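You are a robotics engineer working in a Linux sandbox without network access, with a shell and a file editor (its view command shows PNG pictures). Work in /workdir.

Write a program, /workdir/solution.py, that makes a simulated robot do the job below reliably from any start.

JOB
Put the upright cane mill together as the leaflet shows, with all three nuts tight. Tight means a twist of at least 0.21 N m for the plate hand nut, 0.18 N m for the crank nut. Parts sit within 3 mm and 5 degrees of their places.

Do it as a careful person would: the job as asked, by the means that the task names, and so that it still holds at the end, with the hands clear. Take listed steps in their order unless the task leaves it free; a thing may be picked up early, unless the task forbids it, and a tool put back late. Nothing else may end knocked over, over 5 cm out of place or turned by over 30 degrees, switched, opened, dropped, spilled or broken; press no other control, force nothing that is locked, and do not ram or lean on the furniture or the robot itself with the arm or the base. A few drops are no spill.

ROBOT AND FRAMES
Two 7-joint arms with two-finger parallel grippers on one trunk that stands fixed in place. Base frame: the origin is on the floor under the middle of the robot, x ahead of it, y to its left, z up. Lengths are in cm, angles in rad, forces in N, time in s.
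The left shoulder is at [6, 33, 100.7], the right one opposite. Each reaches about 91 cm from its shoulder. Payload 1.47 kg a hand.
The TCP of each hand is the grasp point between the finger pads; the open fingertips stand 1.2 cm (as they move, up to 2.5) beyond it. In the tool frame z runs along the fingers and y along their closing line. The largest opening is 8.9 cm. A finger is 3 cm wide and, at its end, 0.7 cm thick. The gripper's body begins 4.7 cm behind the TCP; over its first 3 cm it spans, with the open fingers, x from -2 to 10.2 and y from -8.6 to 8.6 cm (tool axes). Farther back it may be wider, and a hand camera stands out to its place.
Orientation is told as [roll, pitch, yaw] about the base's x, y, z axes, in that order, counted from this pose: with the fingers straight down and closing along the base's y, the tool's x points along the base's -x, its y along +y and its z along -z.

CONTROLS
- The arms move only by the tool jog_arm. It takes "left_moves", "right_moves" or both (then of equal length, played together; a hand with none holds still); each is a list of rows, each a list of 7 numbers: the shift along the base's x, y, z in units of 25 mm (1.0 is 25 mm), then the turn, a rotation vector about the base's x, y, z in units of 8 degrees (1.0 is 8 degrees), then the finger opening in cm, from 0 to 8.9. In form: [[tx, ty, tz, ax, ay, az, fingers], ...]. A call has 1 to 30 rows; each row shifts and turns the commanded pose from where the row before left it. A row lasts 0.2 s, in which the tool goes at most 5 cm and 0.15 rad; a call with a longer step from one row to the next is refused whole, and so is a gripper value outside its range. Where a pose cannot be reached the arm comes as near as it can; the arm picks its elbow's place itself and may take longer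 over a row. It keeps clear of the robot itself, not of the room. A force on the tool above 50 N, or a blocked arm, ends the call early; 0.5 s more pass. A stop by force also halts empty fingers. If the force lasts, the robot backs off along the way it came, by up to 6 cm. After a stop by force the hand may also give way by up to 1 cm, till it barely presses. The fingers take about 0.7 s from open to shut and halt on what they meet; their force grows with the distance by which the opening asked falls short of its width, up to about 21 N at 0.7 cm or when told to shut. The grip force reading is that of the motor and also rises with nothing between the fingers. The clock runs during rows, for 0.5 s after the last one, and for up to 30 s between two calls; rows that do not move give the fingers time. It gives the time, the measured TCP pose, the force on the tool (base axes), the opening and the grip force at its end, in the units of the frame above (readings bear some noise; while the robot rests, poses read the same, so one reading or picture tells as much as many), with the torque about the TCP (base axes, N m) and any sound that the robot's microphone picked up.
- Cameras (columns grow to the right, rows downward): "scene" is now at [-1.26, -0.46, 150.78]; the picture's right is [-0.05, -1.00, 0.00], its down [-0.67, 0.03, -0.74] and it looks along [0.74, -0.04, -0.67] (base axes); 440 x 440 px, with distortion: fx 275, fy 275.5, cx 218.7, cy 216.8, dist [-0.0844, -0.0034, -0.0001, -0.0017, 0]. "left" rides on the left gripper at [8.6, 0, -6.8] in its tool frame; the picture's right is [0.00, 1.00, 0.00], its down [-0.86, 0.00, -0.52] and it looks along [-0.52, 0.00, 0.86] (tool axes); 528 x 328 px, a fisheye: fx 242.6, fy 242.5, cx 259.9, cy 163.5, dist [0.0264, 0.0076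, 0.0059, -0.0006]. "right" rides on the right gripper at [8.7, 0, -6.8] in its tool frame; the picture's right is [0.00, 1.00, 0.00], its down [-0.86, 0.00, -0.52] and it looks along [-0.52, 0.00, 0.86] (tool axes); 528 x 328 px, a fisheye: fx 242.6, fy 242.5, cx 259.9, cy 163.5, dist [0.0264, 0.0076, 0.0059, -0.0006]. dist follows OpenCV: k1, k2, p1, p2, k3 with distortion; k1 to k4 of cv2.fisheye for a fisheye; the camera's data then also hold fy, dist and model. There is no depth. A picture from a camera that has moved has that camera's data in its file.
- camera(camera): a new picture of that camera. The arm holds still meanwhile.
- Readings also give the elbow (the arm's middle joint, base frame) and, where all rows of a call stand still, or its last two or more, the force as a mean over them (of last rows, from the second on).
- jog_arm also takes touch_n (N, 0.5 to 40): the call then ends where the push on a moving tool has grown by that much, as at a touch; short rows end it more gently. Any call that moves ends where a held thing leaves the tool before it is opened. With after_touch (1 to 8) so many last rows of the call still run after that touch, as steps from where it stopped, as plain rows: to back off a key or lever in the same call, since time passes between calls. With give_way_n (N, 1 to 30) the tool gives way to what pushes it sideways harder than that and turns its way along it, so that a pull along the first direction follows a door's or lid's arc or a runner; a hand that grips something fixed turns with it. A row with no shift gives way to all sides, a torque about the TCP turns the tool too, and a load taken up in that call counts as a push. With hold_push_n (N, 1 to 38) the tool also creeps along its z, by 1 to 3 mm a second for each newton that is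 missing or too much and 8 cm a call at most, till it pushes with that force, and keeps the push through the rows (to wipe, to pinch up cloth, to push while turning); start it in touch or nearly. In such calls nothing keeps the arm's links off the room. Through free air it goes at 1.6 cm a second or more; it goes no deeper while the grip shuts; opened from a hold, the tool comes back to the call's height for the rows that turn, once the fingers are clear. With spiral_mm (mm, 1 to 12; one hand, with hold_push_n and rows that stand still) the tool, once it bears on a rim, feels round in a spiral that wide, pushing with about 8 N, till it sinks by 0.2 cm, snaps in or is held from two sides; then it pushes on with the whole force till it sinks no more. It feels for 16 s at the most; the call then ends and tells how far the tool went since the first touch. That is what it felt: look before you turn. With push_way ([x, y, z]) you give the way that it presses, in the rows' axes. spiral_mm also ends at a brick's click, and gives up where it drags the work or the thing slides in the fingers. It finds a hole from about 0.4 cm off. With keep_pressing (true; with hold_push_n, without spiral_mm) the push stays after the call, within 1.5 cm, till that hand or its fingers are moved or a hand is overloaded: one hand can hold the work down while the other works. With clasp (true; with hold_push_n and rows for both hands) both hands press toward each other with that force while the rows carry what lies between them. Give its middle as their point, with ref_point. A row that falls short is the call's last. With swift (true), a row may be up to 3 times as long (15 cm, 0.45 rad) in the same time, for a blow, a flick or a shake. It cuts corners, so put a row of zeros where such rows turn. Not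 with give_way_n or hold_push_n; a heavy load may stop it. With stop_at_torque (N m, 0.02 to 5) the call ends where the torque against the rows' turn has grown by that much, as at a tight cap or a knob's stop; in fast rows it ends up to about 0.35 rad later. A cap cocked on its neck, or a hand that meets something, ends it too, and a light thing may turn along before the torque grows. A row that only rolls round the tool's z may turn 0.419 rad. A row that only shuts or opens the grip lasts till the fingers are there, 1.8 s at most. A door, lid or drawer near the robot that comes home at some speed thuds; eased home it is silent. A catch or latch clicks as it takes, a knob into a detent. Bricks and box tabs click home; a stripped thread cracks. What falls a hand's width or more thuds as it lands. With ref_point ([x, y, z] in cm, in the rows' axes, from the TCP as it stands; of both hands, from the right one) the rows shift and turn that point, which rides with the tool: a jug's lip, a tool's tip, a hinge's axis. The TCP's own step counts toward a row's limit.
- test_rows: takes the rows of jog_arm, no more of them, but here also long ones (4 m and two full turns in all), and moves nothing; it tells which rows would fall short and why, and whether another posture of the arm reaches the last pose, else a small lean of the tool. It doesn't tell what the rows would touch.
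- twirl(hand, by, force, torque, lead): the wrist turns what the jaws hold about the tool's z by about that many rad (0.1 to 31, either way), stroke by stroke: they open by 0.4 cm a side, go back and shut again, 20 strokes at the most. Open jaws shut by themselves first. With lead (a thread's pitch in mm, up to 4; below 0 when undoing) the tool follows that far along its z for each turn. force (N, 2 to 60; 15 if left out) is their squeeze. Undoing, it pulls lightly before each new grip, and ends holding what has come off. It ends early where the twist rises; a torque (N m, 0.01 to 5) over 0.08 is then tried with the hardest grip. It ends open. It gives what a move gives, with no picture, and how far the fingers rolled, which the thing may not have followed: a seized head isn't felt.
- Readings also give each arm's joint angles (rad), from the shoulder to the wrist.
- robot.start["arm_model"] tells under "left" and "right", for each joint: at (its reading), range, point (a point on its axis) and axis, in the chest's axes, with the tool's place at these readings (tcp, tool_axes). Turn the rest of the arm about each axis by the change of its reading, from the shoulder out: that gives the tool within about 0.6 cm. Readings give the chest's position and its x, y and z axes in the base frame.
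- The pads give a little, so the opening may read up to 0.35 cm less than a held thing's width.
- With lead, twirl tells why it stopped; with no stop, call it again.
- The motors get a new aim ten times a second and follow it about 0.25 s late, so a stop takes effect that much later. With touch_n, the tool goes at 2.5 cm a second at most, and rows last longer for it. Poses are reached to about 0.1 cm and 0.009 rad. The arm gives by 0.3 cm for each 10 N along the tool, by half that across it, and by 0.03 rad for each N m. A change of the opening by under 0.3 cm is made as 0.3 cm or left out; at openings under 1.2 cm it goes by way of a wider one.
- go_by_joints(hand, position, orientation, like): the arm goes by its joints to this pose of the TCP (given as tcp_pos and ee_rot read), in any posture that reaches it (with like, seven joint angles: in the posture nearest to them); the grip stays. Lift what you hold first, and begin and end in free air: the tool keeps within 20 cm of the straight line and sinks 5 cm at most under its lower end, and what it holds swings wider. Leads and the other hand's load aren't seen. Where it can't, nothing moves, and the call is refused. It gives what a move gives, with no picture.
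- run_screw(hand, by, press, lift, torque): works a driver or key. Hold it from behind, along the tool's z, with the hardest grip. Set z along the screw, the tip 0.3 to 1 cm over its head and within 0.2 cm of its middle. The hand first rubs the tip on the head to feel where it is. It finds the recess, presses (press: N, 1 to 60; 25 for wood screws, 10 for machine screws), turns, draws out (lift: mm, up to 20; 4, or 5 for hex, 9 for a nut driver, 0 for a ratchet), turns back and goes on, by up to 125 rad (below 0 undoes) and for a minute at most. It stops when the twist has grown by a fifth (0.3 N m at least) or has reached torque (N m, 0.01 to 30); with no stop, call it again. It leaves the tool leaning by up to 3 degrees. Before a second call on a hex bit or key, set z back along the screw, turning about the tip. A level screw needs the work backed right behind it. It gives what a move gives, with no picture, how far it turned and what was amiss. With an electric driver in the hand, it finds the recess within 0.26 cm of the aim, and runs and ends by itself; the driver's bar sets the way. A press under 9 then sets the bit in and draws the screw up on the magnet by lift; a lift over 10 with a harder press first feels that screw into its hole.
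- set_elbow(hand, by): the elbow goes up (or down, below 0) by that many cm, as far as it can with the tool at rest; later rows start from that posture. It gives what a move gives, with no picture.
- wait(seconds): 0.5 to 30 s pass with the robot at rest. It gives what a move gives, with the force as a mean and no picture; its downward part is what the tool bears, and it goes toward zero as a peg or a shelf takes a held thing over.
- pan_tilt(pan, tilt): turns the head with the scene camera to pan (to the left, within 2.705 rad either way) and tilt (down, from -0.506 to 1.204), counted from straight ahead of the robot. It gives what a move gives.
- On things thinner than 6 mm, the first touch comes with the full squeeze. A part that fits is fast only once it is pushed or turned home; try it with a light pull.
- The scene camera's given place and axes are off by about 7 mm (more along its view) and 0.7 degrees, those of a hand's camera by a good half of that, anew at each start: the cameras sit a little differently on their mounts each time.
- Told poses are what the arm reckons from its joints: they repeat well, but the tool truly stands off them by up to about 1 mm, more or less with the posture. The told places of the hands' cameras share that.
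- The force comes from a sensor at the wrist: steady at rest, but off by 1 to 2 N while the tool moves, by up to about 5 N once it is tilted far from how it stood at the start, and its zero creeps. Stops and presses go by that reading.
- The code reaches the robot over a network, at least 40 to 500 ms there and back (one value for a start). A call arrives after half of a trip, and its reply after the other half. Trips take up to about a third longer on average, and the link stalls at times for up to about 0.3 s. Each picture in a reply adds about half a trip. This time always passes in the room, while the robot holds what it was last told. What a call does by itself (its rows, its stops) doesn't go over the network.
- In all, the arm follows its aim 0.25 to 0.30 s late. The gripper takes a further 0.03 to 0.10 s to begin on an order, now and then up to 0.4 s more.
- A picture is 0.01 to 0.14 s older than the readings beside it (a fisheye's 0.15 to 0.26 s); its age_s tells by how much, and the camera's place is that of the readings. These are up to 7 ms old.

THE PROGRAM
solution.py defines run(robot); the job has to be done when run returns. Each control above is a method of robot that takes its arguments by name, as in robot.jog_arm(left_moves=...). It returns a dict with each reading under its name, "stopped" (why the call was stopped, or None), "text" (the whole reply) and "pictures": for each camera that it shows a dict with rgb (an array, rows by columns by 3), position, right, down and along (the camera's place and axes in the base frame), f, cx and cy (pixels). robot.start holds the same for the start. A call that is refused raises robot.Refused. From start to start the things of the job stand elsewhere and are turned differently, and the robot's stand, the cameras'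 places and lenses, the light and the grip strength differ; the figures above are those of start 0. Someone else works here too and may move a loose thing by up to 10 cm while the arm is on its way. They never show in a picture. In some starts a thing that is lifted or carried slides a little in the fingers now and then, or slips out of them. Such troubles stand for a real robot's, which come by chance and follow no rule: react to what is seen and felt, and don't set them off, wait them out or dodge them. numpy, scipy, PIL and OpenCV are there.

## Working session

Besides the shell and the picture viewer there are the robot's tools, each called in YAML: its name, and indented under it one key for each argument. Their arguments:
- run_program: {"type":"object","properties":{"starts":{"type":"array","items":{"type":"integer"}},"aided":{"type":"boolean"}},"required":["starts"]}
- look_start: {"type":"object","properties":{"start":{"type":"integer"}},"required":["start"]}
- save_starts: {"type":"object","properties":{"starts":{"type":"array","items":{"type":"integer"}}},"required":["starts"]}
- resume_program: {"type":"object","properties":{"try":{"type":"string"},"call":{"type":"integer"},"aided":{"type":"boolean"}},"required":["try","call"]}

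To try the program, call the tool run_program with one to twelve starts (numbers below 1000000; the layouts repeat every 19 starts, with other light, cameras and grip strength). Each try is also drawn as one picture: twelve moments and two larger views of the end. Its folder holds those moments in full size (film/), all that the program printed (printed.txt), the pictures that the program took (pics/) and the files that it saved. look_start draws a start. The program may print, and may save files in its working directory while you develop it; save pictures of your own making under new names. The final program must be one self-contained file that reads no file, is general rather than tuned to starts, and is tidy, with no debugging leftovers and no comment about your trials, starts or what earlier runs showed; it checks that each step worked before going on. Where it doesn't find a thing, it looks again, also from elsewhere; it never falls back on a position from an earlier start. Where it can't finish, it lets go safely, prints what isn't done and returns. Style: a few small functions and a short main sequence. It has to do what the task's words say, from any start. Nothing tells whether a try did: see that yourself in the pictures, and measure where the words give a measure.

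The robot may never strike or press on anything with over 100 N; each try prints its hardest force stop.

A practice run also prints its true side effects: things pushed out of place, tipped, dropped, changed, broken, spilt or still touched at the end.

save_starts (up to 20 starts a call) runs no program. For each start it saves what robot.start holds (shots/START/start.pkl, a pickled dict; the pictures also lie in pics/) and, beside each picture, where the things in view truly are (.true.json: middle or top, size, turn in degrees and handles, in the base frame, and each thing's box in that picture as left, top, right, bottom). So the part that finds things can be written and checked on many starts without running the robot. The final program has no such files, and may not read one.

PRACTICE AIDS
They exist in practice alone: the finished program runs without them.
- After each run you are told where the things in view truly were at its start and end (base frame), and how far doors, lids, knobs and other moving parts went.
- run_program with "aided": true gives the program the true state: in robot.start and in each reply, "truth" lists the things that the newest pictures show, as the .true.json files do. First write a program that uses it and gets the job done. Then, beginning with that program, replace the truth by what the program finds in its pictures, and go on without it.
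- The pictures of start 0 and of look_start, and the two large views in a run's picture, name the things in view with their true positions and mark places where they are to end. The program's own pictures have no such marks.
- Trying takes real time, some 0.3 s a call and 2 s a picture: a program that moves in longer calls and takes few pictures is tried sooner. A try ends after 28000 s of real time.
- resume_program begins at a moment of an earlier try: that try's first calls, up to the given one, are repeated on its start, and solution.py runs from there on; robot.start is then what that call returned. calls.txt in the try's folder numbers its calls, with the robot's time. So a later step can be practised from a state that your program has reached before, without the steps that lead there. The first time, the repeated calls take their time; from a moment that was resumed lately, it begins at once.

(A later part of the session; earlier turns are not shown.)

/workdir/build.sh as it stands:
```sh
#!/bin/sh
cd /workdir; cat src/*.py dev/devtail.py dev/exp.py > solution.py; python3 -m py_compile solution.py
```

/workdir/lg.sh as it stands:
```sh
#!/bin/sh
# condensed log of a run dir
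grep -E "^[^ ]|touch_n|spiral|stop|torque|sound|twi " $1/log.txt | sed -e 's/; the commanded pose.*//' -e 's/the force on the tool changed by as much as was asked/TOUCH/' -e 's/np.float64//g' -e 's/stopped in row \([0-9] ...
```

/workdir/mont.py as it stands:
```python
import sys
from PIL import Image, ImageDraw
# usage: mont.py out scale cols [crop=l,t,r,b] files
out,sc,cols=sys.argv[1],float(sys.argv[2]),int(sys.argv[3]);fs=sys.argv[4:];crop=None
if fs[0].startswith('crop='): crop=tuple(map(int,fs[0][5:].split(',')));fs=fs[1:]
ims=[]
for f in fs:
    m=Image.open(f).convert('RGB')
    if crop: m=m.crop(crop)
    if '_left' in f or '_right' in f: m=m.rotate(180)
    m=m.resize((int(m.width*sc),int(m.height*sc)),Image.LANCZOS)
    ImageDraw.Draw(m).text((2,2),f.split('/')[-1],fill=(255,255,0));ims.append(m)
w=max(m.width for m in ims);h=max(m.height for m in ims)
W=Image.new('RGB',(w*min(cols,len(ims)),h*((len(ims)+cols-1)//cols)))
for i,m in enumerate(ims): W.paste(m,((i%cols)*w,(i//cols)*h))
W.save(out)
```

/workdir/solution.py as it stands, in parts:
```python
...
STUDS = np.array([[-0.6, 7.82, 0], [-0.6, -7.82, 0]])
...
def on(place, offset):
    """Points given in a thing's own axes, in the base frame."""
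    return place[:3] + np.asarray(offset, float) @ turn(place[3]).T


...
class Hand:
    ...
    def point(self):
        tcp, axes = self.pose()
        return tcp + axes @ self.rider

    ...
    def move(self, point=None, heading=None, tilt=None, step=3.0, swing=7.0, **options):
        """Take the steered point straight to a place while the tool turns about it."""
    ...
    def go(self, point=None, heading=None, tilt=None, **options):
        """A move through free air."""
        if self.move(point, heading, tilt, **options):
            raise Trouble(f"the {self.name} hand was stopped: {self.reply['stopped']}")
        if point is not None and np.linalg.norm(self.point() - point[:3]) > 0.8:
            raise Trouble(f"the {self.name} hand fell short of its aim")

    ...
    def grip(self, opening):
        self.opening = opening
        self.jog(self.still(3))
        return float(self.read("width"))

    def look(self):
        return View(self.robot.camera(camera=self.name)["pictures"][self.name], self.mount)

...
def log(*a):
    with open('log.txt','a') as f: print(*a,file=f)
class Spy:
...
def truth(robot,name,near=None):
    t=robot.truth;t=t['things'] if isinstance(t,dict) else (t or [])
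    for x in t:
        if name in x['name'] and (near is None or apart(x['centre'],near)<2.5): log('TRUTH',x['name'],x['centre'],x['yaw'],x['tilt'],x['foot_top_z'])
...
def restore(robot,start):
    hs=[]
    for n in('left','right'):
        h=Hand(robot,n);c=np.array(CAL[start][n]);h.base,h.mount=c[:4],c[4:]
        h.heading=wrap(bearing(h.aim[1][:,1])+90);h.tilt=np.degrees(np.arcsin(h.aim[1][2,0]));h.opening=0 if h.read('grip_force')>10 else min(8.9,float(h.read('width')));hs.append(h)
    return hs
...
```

```bash
cd /workdir; tail -n 2 runs/008_start11/calls.txt; grep -E "#(2[7-9]|3[0-7]|4[5-8]) " runs/008_start11/log.txt | cut -c1-130
cat > dev/exp.py <<'E'
def run(robot):
    robot=Spy(robot)
    L,R=restore(robot,11)
    R.rider=np.array([-0.38,0,3.48]);p=R.point();log(p)
    axis=on(R.base,STUDS[1])
    for i in range(14):
        R.move(None,-50,hold_push_n=3,push_way=[0,0,-1],stop_at_torque=.15);log('after stroke',R.point())
        z=R.point()[2]
        R.grip(3.8);R.go([*axis[:2],z],80);R.grip(0)
        if i in(0,1,2,5,9,13): R.look();truth(robot,'hand nut',axis)
E
./build.sh; python3 mont.py m.png 1 3 runs/008_start11/pics/$(ls runs/008_start11/pics | grep png | tail -n 1)  $(ls runs/008_start11/pics/*right.png | sed -n '4p;8p')
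```

```text
315 700.6 s jog_arm
316 700.9 s camera
  #27 jog r t410.1 [71.65 -37.58 85.82] [0.0 0.347 -3.141] F[-0.4 0.2 -0.6] T[-0.02 -0.07 -0.04] w3.55 g0.1 
  #28 camera right
  #29 jog r t413.3 [71.51 -37.61 82.31] [0.0 0.347 -3.141] F[-0.2 0.2 -0.5] T[-0.02 -0.03 -0.03] w3.55 g0.0 
  #30 jog r t415.0 [71.52 -37.6 82.33] [0.0 0.347 -3.141] F[-0.2 0.3 -0.4] T[-0.01 -0.04 -0.04] w2.04 g23.0 
  #31 jog r t417.1 [71.5 -37.59 92.32] [0.0 0.347 -3.141] F[-0.2 0.2 -0.9] T[-0.02 -0.05 -0.04] w2.04 g23.2 
  #32 jog r t420.5 [57.82 -11.17 94.68] [0.005 0.351 -2.791] F[-0.1 0.0 -1.1] T[0.02 -0.04 -0.03] w2.04 g23.1 
  #33 jog r t422.4 [65.27 -11.2 97.3] [0.005 0.351 -2.791] F[-0.4 0.1 -1.0] T[0.0 -0.06 -0.03] w2.04 g22.7 
  #34 jog r t424.1 [69.27 -11.2 97.29] [-0.004 0.352 -2.792] F[-0.3 0.2 -1.1] T[0.0 -0.07 -0.04] w2.04 g22.8 
  #35 camera right
  #36 jog r t426.1 [69.3 -11.18 96.72] [-0.004 0.352 -2.792] F[-0.2 0.1 -0.9] T[0.01 -0.03 -0.04] w2.04 g22.7 
  #37 jog r t433.0 [69.29 -11.14 93.72] [-0.004 0.352 -2.792] F[-0.3 0.0 -0.7] T[0.03 -0.03 -0.02] w2.04 g22.8 {'touch_n': 3}
  #45 jog r t501.6 [69.21 -11.29 86.45] [-0.038 0.408 -2.74] F[-0.3 0.4 -0.1] T[-0.03 -0.03 -0.05] w2.04 g23.5 {'hold_push_n': 8, 
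  #46 jog r t503.3 [69.21 -11.35 86.53] [-0.038 0.408 -2.74] F[0.7 -1.9 1.3] T[0.04 -0.01 -0.05] w3.13 g0.1 
  #47 jog r t504.9 [69.14 -11.17 92.3] [-0.003 0.379 -2.754] F[-0.3 0.4 -0.6] T[-0.01 -0.05 -0.06] w3.16 g0.0 
  #48 camera right
```

View /workdir/m.png

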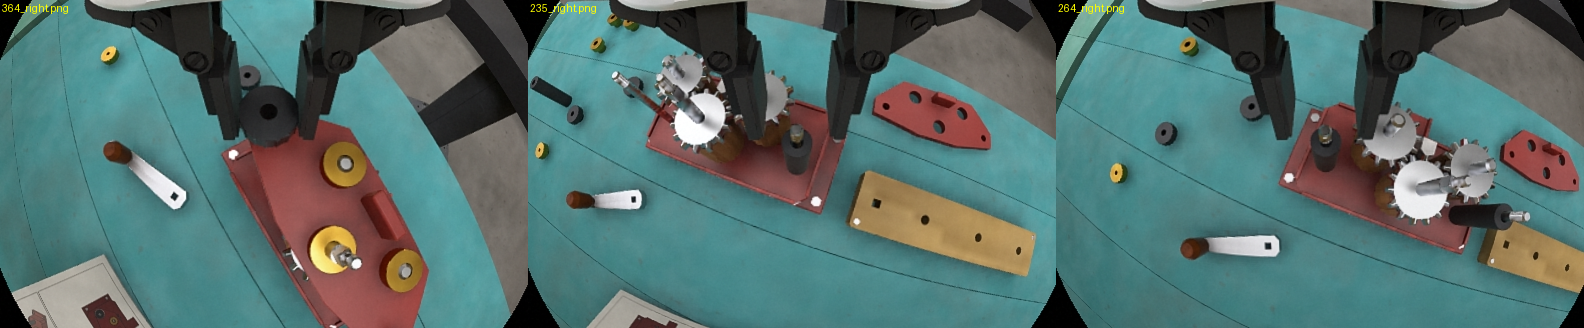

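```bash
cd /workdir && ls -la . src dev runs && cat src/1_head.py src/2_vision.py
```

```text
.:
total 1420
drwxr-xr-x  9 agent agent   4096 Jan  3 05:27 .
drwxr-xr-x 22 root  root    4096 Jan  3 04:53 ..
drwxr-xr-x  2 agent agent   4096 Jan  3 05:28 __pycache__
-rwxr-xr-x  1 agent agent    111 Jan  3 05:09 build.sh
-rw-r--r--  1 agent agent   1380 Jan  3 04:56 camlib.py
drwxr-xr-x  2 agent agent   4096 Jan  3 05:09 dev
-rw-r--r--  1 agent agent    932 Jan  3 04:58 kin.py
-rwxr-xr-x  1 agent agent    372 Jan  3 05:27 lg.sh
-rw-r--r--  1 agent agent 685929 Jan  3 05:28 m.png
-rw-r--r--  1 agent agent 657805 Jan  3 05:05 m2.png
-rw-r--r--  1 agent agent    751 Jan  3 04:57 mont.py
-rw-r--r--  1 agent agent  20102 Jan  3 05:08 o.txt
drwxr-xr-x  2 agent agent   4096 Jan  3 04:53 pics
drwxr-xr-x 15 agent agent   4096 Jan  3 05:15 runs
drwxr-xr-x 21 agent agent   4096 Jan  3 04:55 shots
-rw-r--r--  1 agent agent  18069 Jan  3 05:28 solution.py
drwxr-xr-x  2 agent agent   4096 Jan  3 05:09 src
drwxr-xr-x  3 agent agent   4096 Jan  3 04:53 start0
-rw-r--r--  1 agent agent    466 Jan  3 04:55 summ.py

dev:
total 56
drwxr-xr-x 2 agent agent 4096 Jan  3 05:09 .
drwxr-xr-x 9 agent agent 4096 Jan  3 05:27 ..
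-rw-r--r-- 1 agent agent 1369 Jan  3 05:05 ba.py
-rw-r--r-- 1 agent agent 1513 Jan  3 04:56 base0.py
-rw-r--r-- 1 agent agent 2037 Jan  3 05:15 devtail.py
-rw-r--r-- 1 agent agent  423 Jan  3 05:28 exp.py
-rw-r--r-- 1 agent agent  492 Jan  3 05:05 fix.pkl
-rw-r--r-- 1 agent agent  463 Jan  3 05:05 meas.py
-rw-r--r-- 1 agent agent 1506 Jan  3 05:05 meas2.py
-rw-r--r-- 1 agent agent  234 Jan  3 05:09 off.py
-rw-r--r-- 1 agent agent  567 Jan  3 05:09 t2.py
-rw-r--r-- 1 agent agent 2361 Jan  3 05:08 t_find.py
-rw-r--r-- 1 agent agent 4206 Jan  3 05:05 vis0.py

runs:
total 60
drwxr-xr-x 15 agent agent 4096 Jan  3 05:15 .
drwxr-xr-x  9 agent agent 4096 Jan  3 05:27 ..
drwxr-xr-x  3 agent agent 4096 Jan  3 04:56 002_start3
drwxr-xr-x  4 agent agent 4096 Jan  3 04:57 003_start0
drwxr-xr-x  4 agent agent 4096 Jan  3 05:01 004_start11
drwxr-xr-x  4 agent agent 4096 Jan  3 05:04 005_start11
drwxr-xr-x  4 agent agent 4096 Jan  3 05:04 005_start4
drwxr-xr-x  4 agent agent 4096 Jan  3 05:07 006_start0
drwxr-xr-x  4 agent agent 4096 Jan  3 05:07 006_start10
drwxr-xr-x  4 agent agent 4096 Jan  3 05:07 006_start13
drwxr-xr-x  4 agent agent 4096 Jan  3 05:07 006_start16
drwxr-xr-x  4 agent agent 4096 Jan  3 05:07 006_start18
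drwxr-xr-x  4 agent agent 4096 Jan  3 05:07 006_start8
drwxr-xr-x  4 agent agent 4096 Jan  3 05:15 007_start11
drwxr-xr-x  4 agent agent 4096 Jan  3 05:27 008_start11

src:
total 28
drwxr-xr-x 2 agent agent 4096 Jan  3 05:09 .
drwxr-xr-x 9 agent agent 4096 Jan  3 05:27 ..
-rw-r--r-- 1 agent agent 1768 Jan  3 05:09 1_head.py
-rw-r--r-- 1 agent agent 7801 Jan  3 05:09 2_vision.py
-rw-r--r-- 1 agent agent 6040 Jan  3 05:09 3_hand.py
"""Assemble the upright cane mill in the leaflet's order.

Lengths are in cm and angles in degrees. A place is [x, y, z, yaw] in the base frame.
"""
import itertools
from collections import namedtuple

import cv2
import numpy as np
from scipy.ndimage import maximum_filter
from scipy.optimize import least_squares
from scipy.spatial.transform import Rotation

# The mill, counted from the mouth of the driving roller's socket; x points away from the spout.
SOCKETS = np.array([[0, 0, 0], [-3.214, 3.83, 0], [-3.214, -3.83, 0]])
STUDS = np.array([[-0.6, 7.82, 0], [-0.6, -7.82, 0]])
GUIDE_SOCKET = np.array([-3.9, 0, 0])
RIB = np.array([-3.3, 0, 0])
BASE_HEIGHT, STUD_TOP, PLATE_TOP = 3.4, 10.6, 9.0

Ring = namedtuple("Ring", "name height radius bore")
BUSH = Ring("bush", 2.2, 1.32, 0.5)
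SLEEVE = Ring("spacer sleeve", 8.0, 1.1, 0.445)
HAND_NUT = Ring("hand nut", 1.9, 1.52, 0.41)
CRANK_NUT = Ring("crank nut", 1.7, 1.33, 0.31)

UP = np.array([0.0, 0.0, 1.0])
FINGERTIP = np.array([0.0, 0.0, 2.45])
WIDE = 8.9


class Trouble(Exception):
    """A step did not work."""


def turn(degrees, axis="z"):
    return Rotation.from_euler(axis, degrees, degrees=True).as_matrix()


def attitude(heading, tilt):
    """Tool axes with the camera on the side of the heading and the fingers leaning that way."""
    return turn(heading + 180) @ turn(tilt, "y") @ np.diag([-1.0, 1.0, -1.0])


def on(place, offset):
    """Points given in a thing's own axes, in the base frame."""
    return place[:3] + np.asarray(offset, float) @ turn(place[3]).T


def bearing(vector):
    return np.degrees(np.arctan2(vector[1], vector[0]))


def wrap(angle, period=360):
    return (angle + period / 2) % period - period / 2


def apart(a, b):
    return np.hypot(a[0] - b[0], a[1] - b[1])


# ---------------------------------------------------------------- seeing

class View:
    """A hand camera's picture; mount is the camera's shift and turn from its told pose."""

    def __init__(self, picture, mount):
        told = Rotation.from_matrix(np.column_stack([picture[k] for k in ("right", "down", "along")]))
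        self.picture = picture
        self.eye = picture["position"] + told.apply(mount[:3])
        self.axes = (told * Rotation.from_rotvec(mount[3:])).as_matrix()

    def pixel(self, points):
        p = self.picture
        q = (np.asarray(points, float) - self.eye) @ self.axes
        off = np.hypot(q[..., 0], q[..., 1]) + 1e-12
        angle = np.arctan2(off, q[..., 2])
        bent = angle * np.polyval([*p["dist"][::-1], 1], angle ** 2)
        return q[..., :2] * (bent / off)[..., None] * [p["f"], p["fy"]] + [p["cx"], p["cy"]]

    def colour(self, points):
        uv = self.pixel(points).astype(np.float32)
        grid = uv if uv.ndim == 3 else uv.reshape(1, -1, 2)
        rgb = cv2.remap(self.picture["rgb"].astype(np.float32), grid, None, cv2.INTER_CUBIC)
        return np.clip(rgb, 0, 255).reshape(*uv.shape[:-1], 3)

    def at_height(self, point, z):
        """Where the line of sight through a point meets a level."""
        ray = point[:3] - self.eye
        return self.eye + ray * (z - self.eye[2]) / ray[2]


def circle(radius, centres=((0, 0, 0),), hole=True, count=48):
    """An outline: edge points and, for each, the way to its brighter side."""
    angles = np.arange(count) * 2 * np.pi / count
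    out = np.column_stack([np.cos(angles), np.sin(angles), 0 * angles])
    return np.hstack([[c + radius * out, out if hole else -out] for c in centres])


def polygon(corners, hole=False):
    """The outline of a polygon whose corners run anticlockwise."""
    corners = np.array([[*c, 0] for c in corners], float)
    edges = []
    for a, b in zip(corners, np.roll(corners, -1, 0)):
        length = np.linalg.norm(b - a)
        inward = np.cross(UP, b - a) / length
        edges += [(a + s * (b - a), -inward if hole else inward) for s in np.linspace(0.2, 0.8, 4 + int(3 * length))]
    return np.array(edges).transpose(1, 0, 2)


Fit = namedtuple("Fit", "place swell quality")


def edge_offsets(view, points, normals, reach, any_edge):
    """How far along each normal the edge lies, and whether there is a clear one."""
    steps = np.arange(-reach, reach + 0.01, 0.02)
    light = (view.colour(points[:, None] + normals[:, None] * steps[:, None]) / 255) ** 2
    slope = cv2.GaussianBlur(np.diff(light, axis=1), (9, 1), 2)
    slope = np.linalg.norm(slope, axis=2) if any_edge else slope[..., 0]
    peak = slope.max(1)
    weight = np.clip(slope - 0.6 * peak[:, None], 0, None)
    offsets = weight @ (steps[:-1] + 0.01) / (weight.sum(1) + 1e-12)
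    clear = (peak > 0.12 * np.percentile(peak, 75)) & (peak > 0.012 * light[..., 0].max(1) + 1e-4)
    return offsets, clear & (abs(offsets) < 0.85 * reach)


def fit(view, outline, place, reach=0.35, any_edge=False):
    """Slide and turn a level outline onto the edges in the picture."""
    place, swell = np.array([*place, 0.0][:4], float), 0.0
    for span in (reach, min(reach, 0.28), min(reach, 0.22)):
        arms, normals = outline @ turn(place[3]).T
        offsets, clear = edge_offsets(view, place[:3] + arms + swell * normals, normals, span, any_edge)
        model = np.column_stack([normals[:, :2], np.cross(arms, normals)[:, 2], np.ones(len(arms))])
        weight = clear * 1.0
        for scale in (0.3, 0.15, 0.08, 0.05, 0.04, 0.04):
            step = np.linalg.lstsq(model * weight[:, None], offsets * weight, rcond=1e-3)[0]
            miss = offsets - model @ step
            weight = clear / (1 + (miss / scale) ** 2)
        place += [step[0], step[1], 0, np.degrees(step[2])]
        swell += step[3]
    return Fit(place, swell, np.mean(clear & (abs(miss) < 0.06)))


def level_grid(centre, half, pitch=0.1):
    steps = np.arange(-half, half, pitch)
    return np.stack(np.meshgrid(steps, steps, [0.0], indexing="ij"), -1)[:, :, 0] + centre[:3]


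def spots(image, grid, core, rim, least):
    """Points of a grid where the image is lower than all round at the distance rim; best first."""
    smooth = cv2.GaussianBlur(image, (0, 0), 1.2)
    around = [np.roll(smooth, np.rint(10 * p[:2]).astype(int), (0, 1)) for p in circle(rim, count=12)[0]]
    score = np.sort(around, axis=0)[1] - cv2.GaussianBlur(image, (0, 0), 4 * core)
    peaks = (score == maximum_filter(score, 15)) & (score > least)
    return grid[peaks][np.argsort(-score[peaks])]


def holes(view, centre, half, core, rim):
    grid = level_grid(centre, half)
    return spots(np.log(view.colour(grid)[..., 0] + 15), grid, core, rim, 0.25)[:60]


def is_red(rgb):
    return (rgb[..., 0] > 1.25 * rgb[..., 1]) & (rgb[..., 0] - rgb[..., 1] > 2 * (rgb[..., 1] - rgb[..., 2]))


def is_table(rgb):
    return (rgb[..., 1] > 1.15 * rgb[..., 0] + 4) & (rgb[..., 2] > rgb[..., 0]) & (rgb[..., 1] > 45)


def colour_round(view, centre, radius):
    return np.median(view.colour(centre[:3] + circle(radius)[0]), axis=0)


def ring_at(view, point, table):
    """The kind and top centre of the bush, nut or sleeve whose bore is seen at a point."""
    bore = fit(view, circle(0.42), view.at_height(point, table + 2))
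    rim = fit(view, circle(1.42), bore.place, any_edge=True)
    if bore.quality < 0.7 or rim.quality < 0.55 or apart(bore.place, rim.place) > 0.2 or abs(rim.swell) > 0.2:
        return None
    red, green, blue = colour_round(view, bore.place, 0.95)
    ratio = (0.42 + bore.swell) / (1.42 + rim.swell)
    if green < 0.6 * red or green > 1.25 * red or not 0.13 < ratio < 0.48:
        return None
    if red > 165 or blue < 0.55 * red:
        kind = BUSH if ratio > 0.28 else CRANK_NUT
        if rim.quality < 0.72 and blue > 0.8 * red:
            return None
    else:
        kind = SLEEVE if ratio > 0.315 else HAND_NUT
    return kind, view.at_height(bore.place, table + kind.height)


def find_rings(view, centre, half, table):
    found = (ring_at(view, p, table) for p in holes(view, view.at_height(centre, table + 2), half, 0.4, 0.95))
    return [ring for ring in found if ring]


def find_casting(view, z, base):
    """The base or the top plate, by its three sockets; their spacing tells its height."""
    found = holes(view, np.array([*view.eye[:2], z]), 32, 0.9, 1.45)
    found = [fit(view, circle(0.95), p, 0.5) for p in found if is_red(colour_round(view, p, 1.45))]
    found = [complex(*f.place[:2]) for f in found if f.quality > 0.6 and abs(f.swell) < 0.25]
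    pattern = SOCKETS[:, 0] + 1j * SOCKETS[:, 1]
    for trio in itertools.permutations(found, 3):
        scale, origin = np.polyfit(pattern, trio, 1)
        if not 0.75 < abs(scale) < 1.3 or abs(scale * pattern + origin - trio).max() > 0.2:
            continue
        rear = view.eye + (np.array([origin.real, origin.imag, z]) - view.eye) / abs(scale)
        place = np.array([*rear, np.degrees(np.angle(scale))])
        corners = view.colour(on(place, [[-5, 8, 0], [-5, -8, 0], [-6.3, 3, 0], [-6.3, -3, 0]]))
        if (is_red(corners).sum() >= 3) == base:
            return place
    return None


def fit_casting(view, place, reach=0.5):
    return fit(view, circle(0.95, SOCKETS), place, reach)


GUIDE_TOP = polygon([(-0.65, -0.65), (0.4, -0.65), (0.85, 0), (0.4, 0.65), (-0.65, 0.65)])


def steel_tops(view, z, outline, core, rim):
    """Places of bright steel faces with a given outline at a given height."""
    grid = level_grid(np.array([*view.eye[:2], z]), 25)
    pale = np.log(view.colour(grid).min(2) + 15)
    found = [fit(view, outline, p) for p in spots(-pale, grid, core, rim, 0.15)[:12]]
    return [f.place for f in found if f.quality > 0.6 and abs(f.swell) < 0.12]
```

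```bash
cd /workdir && cat src/3_hand.py dev/devtail.py dev/exp.py build.sh lg.sh
```

```text
# ---------------------------------------------------------------- moving

class Hand:
    """One arm, steered by a point that rides with the tool: the fingertips or a held part's foot."""

    def __init__(self, robot, name):
        self.robot, self.name = robot, name
        self.side = 1 if name == "left" else -1
        self.reply = robot.start
        self.mount = np.zeros(6)
        self.rider = FINGERTIP
        self.opening = WIDE
        self.heading, self.tilt = 0.0, 0.0
        self.aim = self.pose()

    def read(self, key):
        return np.array(self.reply[f"{self.name}_{key}"], float)

    def pose(self):
        return self.read("tcp_pos"), Rotation.from_euler("xyz", self.read("ee_rot")).as_matrix() @ attitude(180, 0)

    def point(self):
        tcp, axes = self.pose()
        return tcp + axes @ self.rider

    def steer_by(self, point):
        tcp, axes = self.pose()
        self.rider = (point[:3] - tcp) @ axes

    def jog(self, rows, **options):
        """Play rows and keep track of the commanded pose; tells why they were cut short, if so."""
        for first in range(0, len(rows), 30):
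            chunk = [[float(v) for v in row] for row in rows[first:first + 30]]
            self.reply = self.robot.jog_arm(**{f"{self.name}_moves": chunk}, **options)
            if self.reply["stopped"]:
                break
        (aim, aim_axes), (tcp, axes) = self.aim, self.pose()
        twist = Rotation.from_matrix(axes @ aim_axes.T).as_rotvec()
        lost = self.reply["stopped"] or "hold_push_n" in options or np.linalg.norm(tcp - aim) > 0.4
        share = 1.0 if lost else 0.15
        self.aim = aim + share * (tcp - aim), Rotation.from_rotvec(share * twist).as_matrix() @ aim_axes
        return self.reply["stopped"]

    def still(self, count=1):
        return [[0, 0, 0, 0, 0, 0, self.opening]] * count

    def move(self, point=None, heading=None, tilt=None, step=3.0, swing=7.0, **options):
        """Take the steered point straight to a place while the tool turns about it."""
        tcp, axes = self.aim
        start = np.array([*(tcp + axes @ self.rider), self.heading, self.tilt])
        goal = np.array([*(start if point is None else point)[:3], self.heading if heading is None else heading,
                         self.tilt if tilt is None else tilt])
        way = goal - start
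        count = int(max(np.linalg.norm(way[:3]) / step, np.linalg.norm(way[3:]) / swing)) + 1
        rows = []
        for stage in np.linspace(start, goal, count + 1)[1:]:
            next_axes = attitude(*stage[3:])
            next_tcp = stage[:3] - next_axes @ self.rider
            twist = Rotation.from_matrix(next_axes @ axes.T).as_rotvec(degrees=True)
            rows.append([*(next_tcp - tcp) / 2.5, *twist / 8, self.opening])
            tcp, axes = next_tcp, next_axes
        self.aim, self.heading, self.tilt = (tcp, axes), goal[3], goal[4]
        stopped = self.jog(rows + self.still(2), **options)
        if stopped:
            middle = (start[3] + goal[3]) / 2
            self.heading = middle + wrap(bearing(self.aim[1][:, 1]) + 90 - middle)
            self.tilt = np.degrees(np.arcsin(self.aim[1][2, 0]))
        return stopped

    def go(self, point=None, heading=None, tilt=None, **options):
        """A move through free air."""
        if self.move(point, heading, tilt, **options):
            raise Trouble(f"the {self.name} hand was stopped: {self.reply['stopped']}")
        if point is not None and np.linalg.norm(self.point() - point[:3]) > 0.8:
            raise Trouble(f"the {self.name} hand fell short of its aim")

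    def rise(self, z, **options):
        tcp, axes = self.aim
        point = tcp + axes @ self.rider
        if point[2] < z:
            self.go([*point[:2], z], **options)

    def grip(self, opening):
        self.opening = opening
        self.jog(self.still(3))
        return float(self.read("width"))

    def look(self):
        return View(self.robot.camera(camera=self.name)["pictures"][self.name], self.mount)

    def unfold(self):
        """Go by the joints to the parking place, with the wrist in the middle of its range."""
        self.heading, self.tilt = 0.0, 31.0
        position = [50.0, 28.0 * self.side, 102.0]
        self.reply = self.robot.go_by_joints(hand=self.name, position=position, like=[0, 0.2, 0, 2, 0, 0.5, 0],
                                             orientation=[0.0, float(np.radians(self.tilt)), np.pi])
        self.aim = np.array(position), attitude(self.heading, self.tilt)
        self.grip(WIDE)

    def park(self):
        self.rise(97)
        self.go([52, 28 * self.side, 100], 0, 31)


def calibrate(hand, base):
    """Find how the camera sits on the hand, and where the base is, from views all round it."""
    sights = []
    for x, y, heading, tilt in [(-5, 0, 0, 45), (-3, 10, 0, 20), (-3, -7, 0, 20), (-7, 0, 50, 20), (-9, 0, -10, 5),
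                                (-3, 3, -70, 20), (-5, 4, -120, 10), (-7, 0, -160, -25)]:
        hand.go(on(base, [x, y * hand.side, STUD_TOP + 3]), heading * hand.side, tilt)
        view = hand.look()
        seen = find_casting(view, base[2], True)
        for socket in SOCKETS if seen is not None else []:
            hole = fit(view, circle(0.94), on(seen, socket))
            if hole.quality > 0.8:
                sights.append((view.picture, socket, view.pixel(hole.place[:3])))
    hand.go(on(base, [-12, 8 * hand.side, 18]), 0, 20)

    def misses(guess):
        seen = [View(picture, guess[4:]).pixel(on(guess[:4], socket)) - pixel for picture, socket, pixel in sights]
        return np.concatenate([*seen, guess[4:7] * 0.4, guess[7:] * 25])

    best = least_squares(misses, [*base, *hand.mount], loss="soft_l1", f_scale=0.4, x_scale="jac")
    if len(sights) < 15 or np.std(best.fun) > 0.8:
        raise Trouble(f"the {hand.name} camera could not be calibrated on the base")
    hand.mount, hand.base = best.x[4:], best.x[:4]
    log("calibrated", hand.name, len(sights), np.std(best.fun), best.x.round(5).tolist())



# ---- dev only
np.set_printoptions(precision=2, suppress=True, linewidth=200)
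def log(*a):
    with open('log.txt','a') as f: print(*a,file=f)
class Spy:
    def __init__(s,robot): s.r=robot;s.start=robot.start;s.Refused=robot.Refused;s.n=0;s.truth=None
    def __getattr__(s,name):
        fn=getattr(s.r,name)
        def call(**k):
            r=fn(**k);s.n+=1
            if 'truth' in r: s.truth=r['truth']
            h=k.get('hand') or k.get('camera') or ('left' if 'left_moves' in k else 'right')
            if name=='camera': log(f'  #{s.n} camera {h}');return r
            if name=='test_rows': log(r['text']);return r
            o={a:b for a,b in k.items() if not a.endswith('_moves') and a not in('hand','like','position','orientation','push_way')}
            extra=[l for l in r['text'].split('\n') if not l.startswith(('t:','left_','right_','chest','head','left joints','right joints','truth'))]
            f=lambda v:' '.join(map(str,v))
            log(f"  #{s.n} {name[:3]} {h[0]} t{r['t']} [{f(r[h+'_tcp_pos'])}] [{f(r[h+'_ee_rot'])}] F[{f(r[h+'_contact_force'])}] T[{f(r[h+'_ft_torque'])}] w{r[h+'_width']} g{r[h+'_grip_force']}",o or '',*extra)
            return r
        return call
def truth(robot,name,near=None):
    t=robot.truth;t=t['things'] if isinstance(t,dict) else (t or [])
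    for x in t:
        if name in x['name'] and (near is None or apart(x['centre'],near)<2.5): log('TRUTH',x['name'],x['centre'],x['yaw'],x['tilt'],x['foot_top_z'])
CAL={11:{'right':[70.68221, -3.02775, 77.43088, -0.00751, 0.00264, 0.2514, 0.02731, -0.00098, 0.00652, 0.00247],'left':[70.66248, -2.95476, 77.33067, -0.1235, 0.0073, -0.08024, 0.06386, -0.0004, -0.00299, 0.00011]}}
def restore(robot,start):
    hs=[]
    for n in('left','right'):
        h=Hand(robot,n);c=np.array(CAL[start][n]);h.base,h.mount=c[:4],c[4:]
        h.heading=wrap(bearing(h.aim[1][:,1])+90);h.tilt=np.degrees(np.arcsin(h.aim[1][2,0]));h.opening=0 if h.read('grip_force')>10 else min(8.9,float(h.read('width')));hs.append(h)
    return hs
def run(robot):
    robot=Spy(robot)
    L,R=restore(robot,11)
    R.rider=np.array([-0.38,0,3.48]);p=R.point();log(p)
    axis=on(R.base,STUDS[1])
    for i in range(14):
        R.move(None,-50,hold_push_n=3,push_way=[0,0,-1],stop_at_torque=.15);log('after stroke',R.point())
        z=R.point()[2]
        R.grip(3.8);R.go([*axis[:2],z],80);R.grip(0)
        if i in(0,1,2,5,9,13): R.look();truth(robot,'hand nut',axis)
#!/bin/sh
cd /workdir; cat src/*.py dev/devtail.py dev/exp.py > solution.py; python3 -m py_compile solution.py
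#!/bin/sh
# condensed log of a run dir
grep -E "^[^ ]|touch_n|spiral|stop|torque|sound|twi " $1/log.txt | sed -e 's/; the commanded pose.*//' -e 's/the force on the tool changed by as much as was asked/TOUCH/' -e 's/np.float64//g' -e 's/stopped in row \([0-9]*\) ([a-z]* hand):/@\1/' -e 's/the [a-z]* tool went since the first touch/went/' -e "s/'//g" | cut -c1-${2:-260}
```

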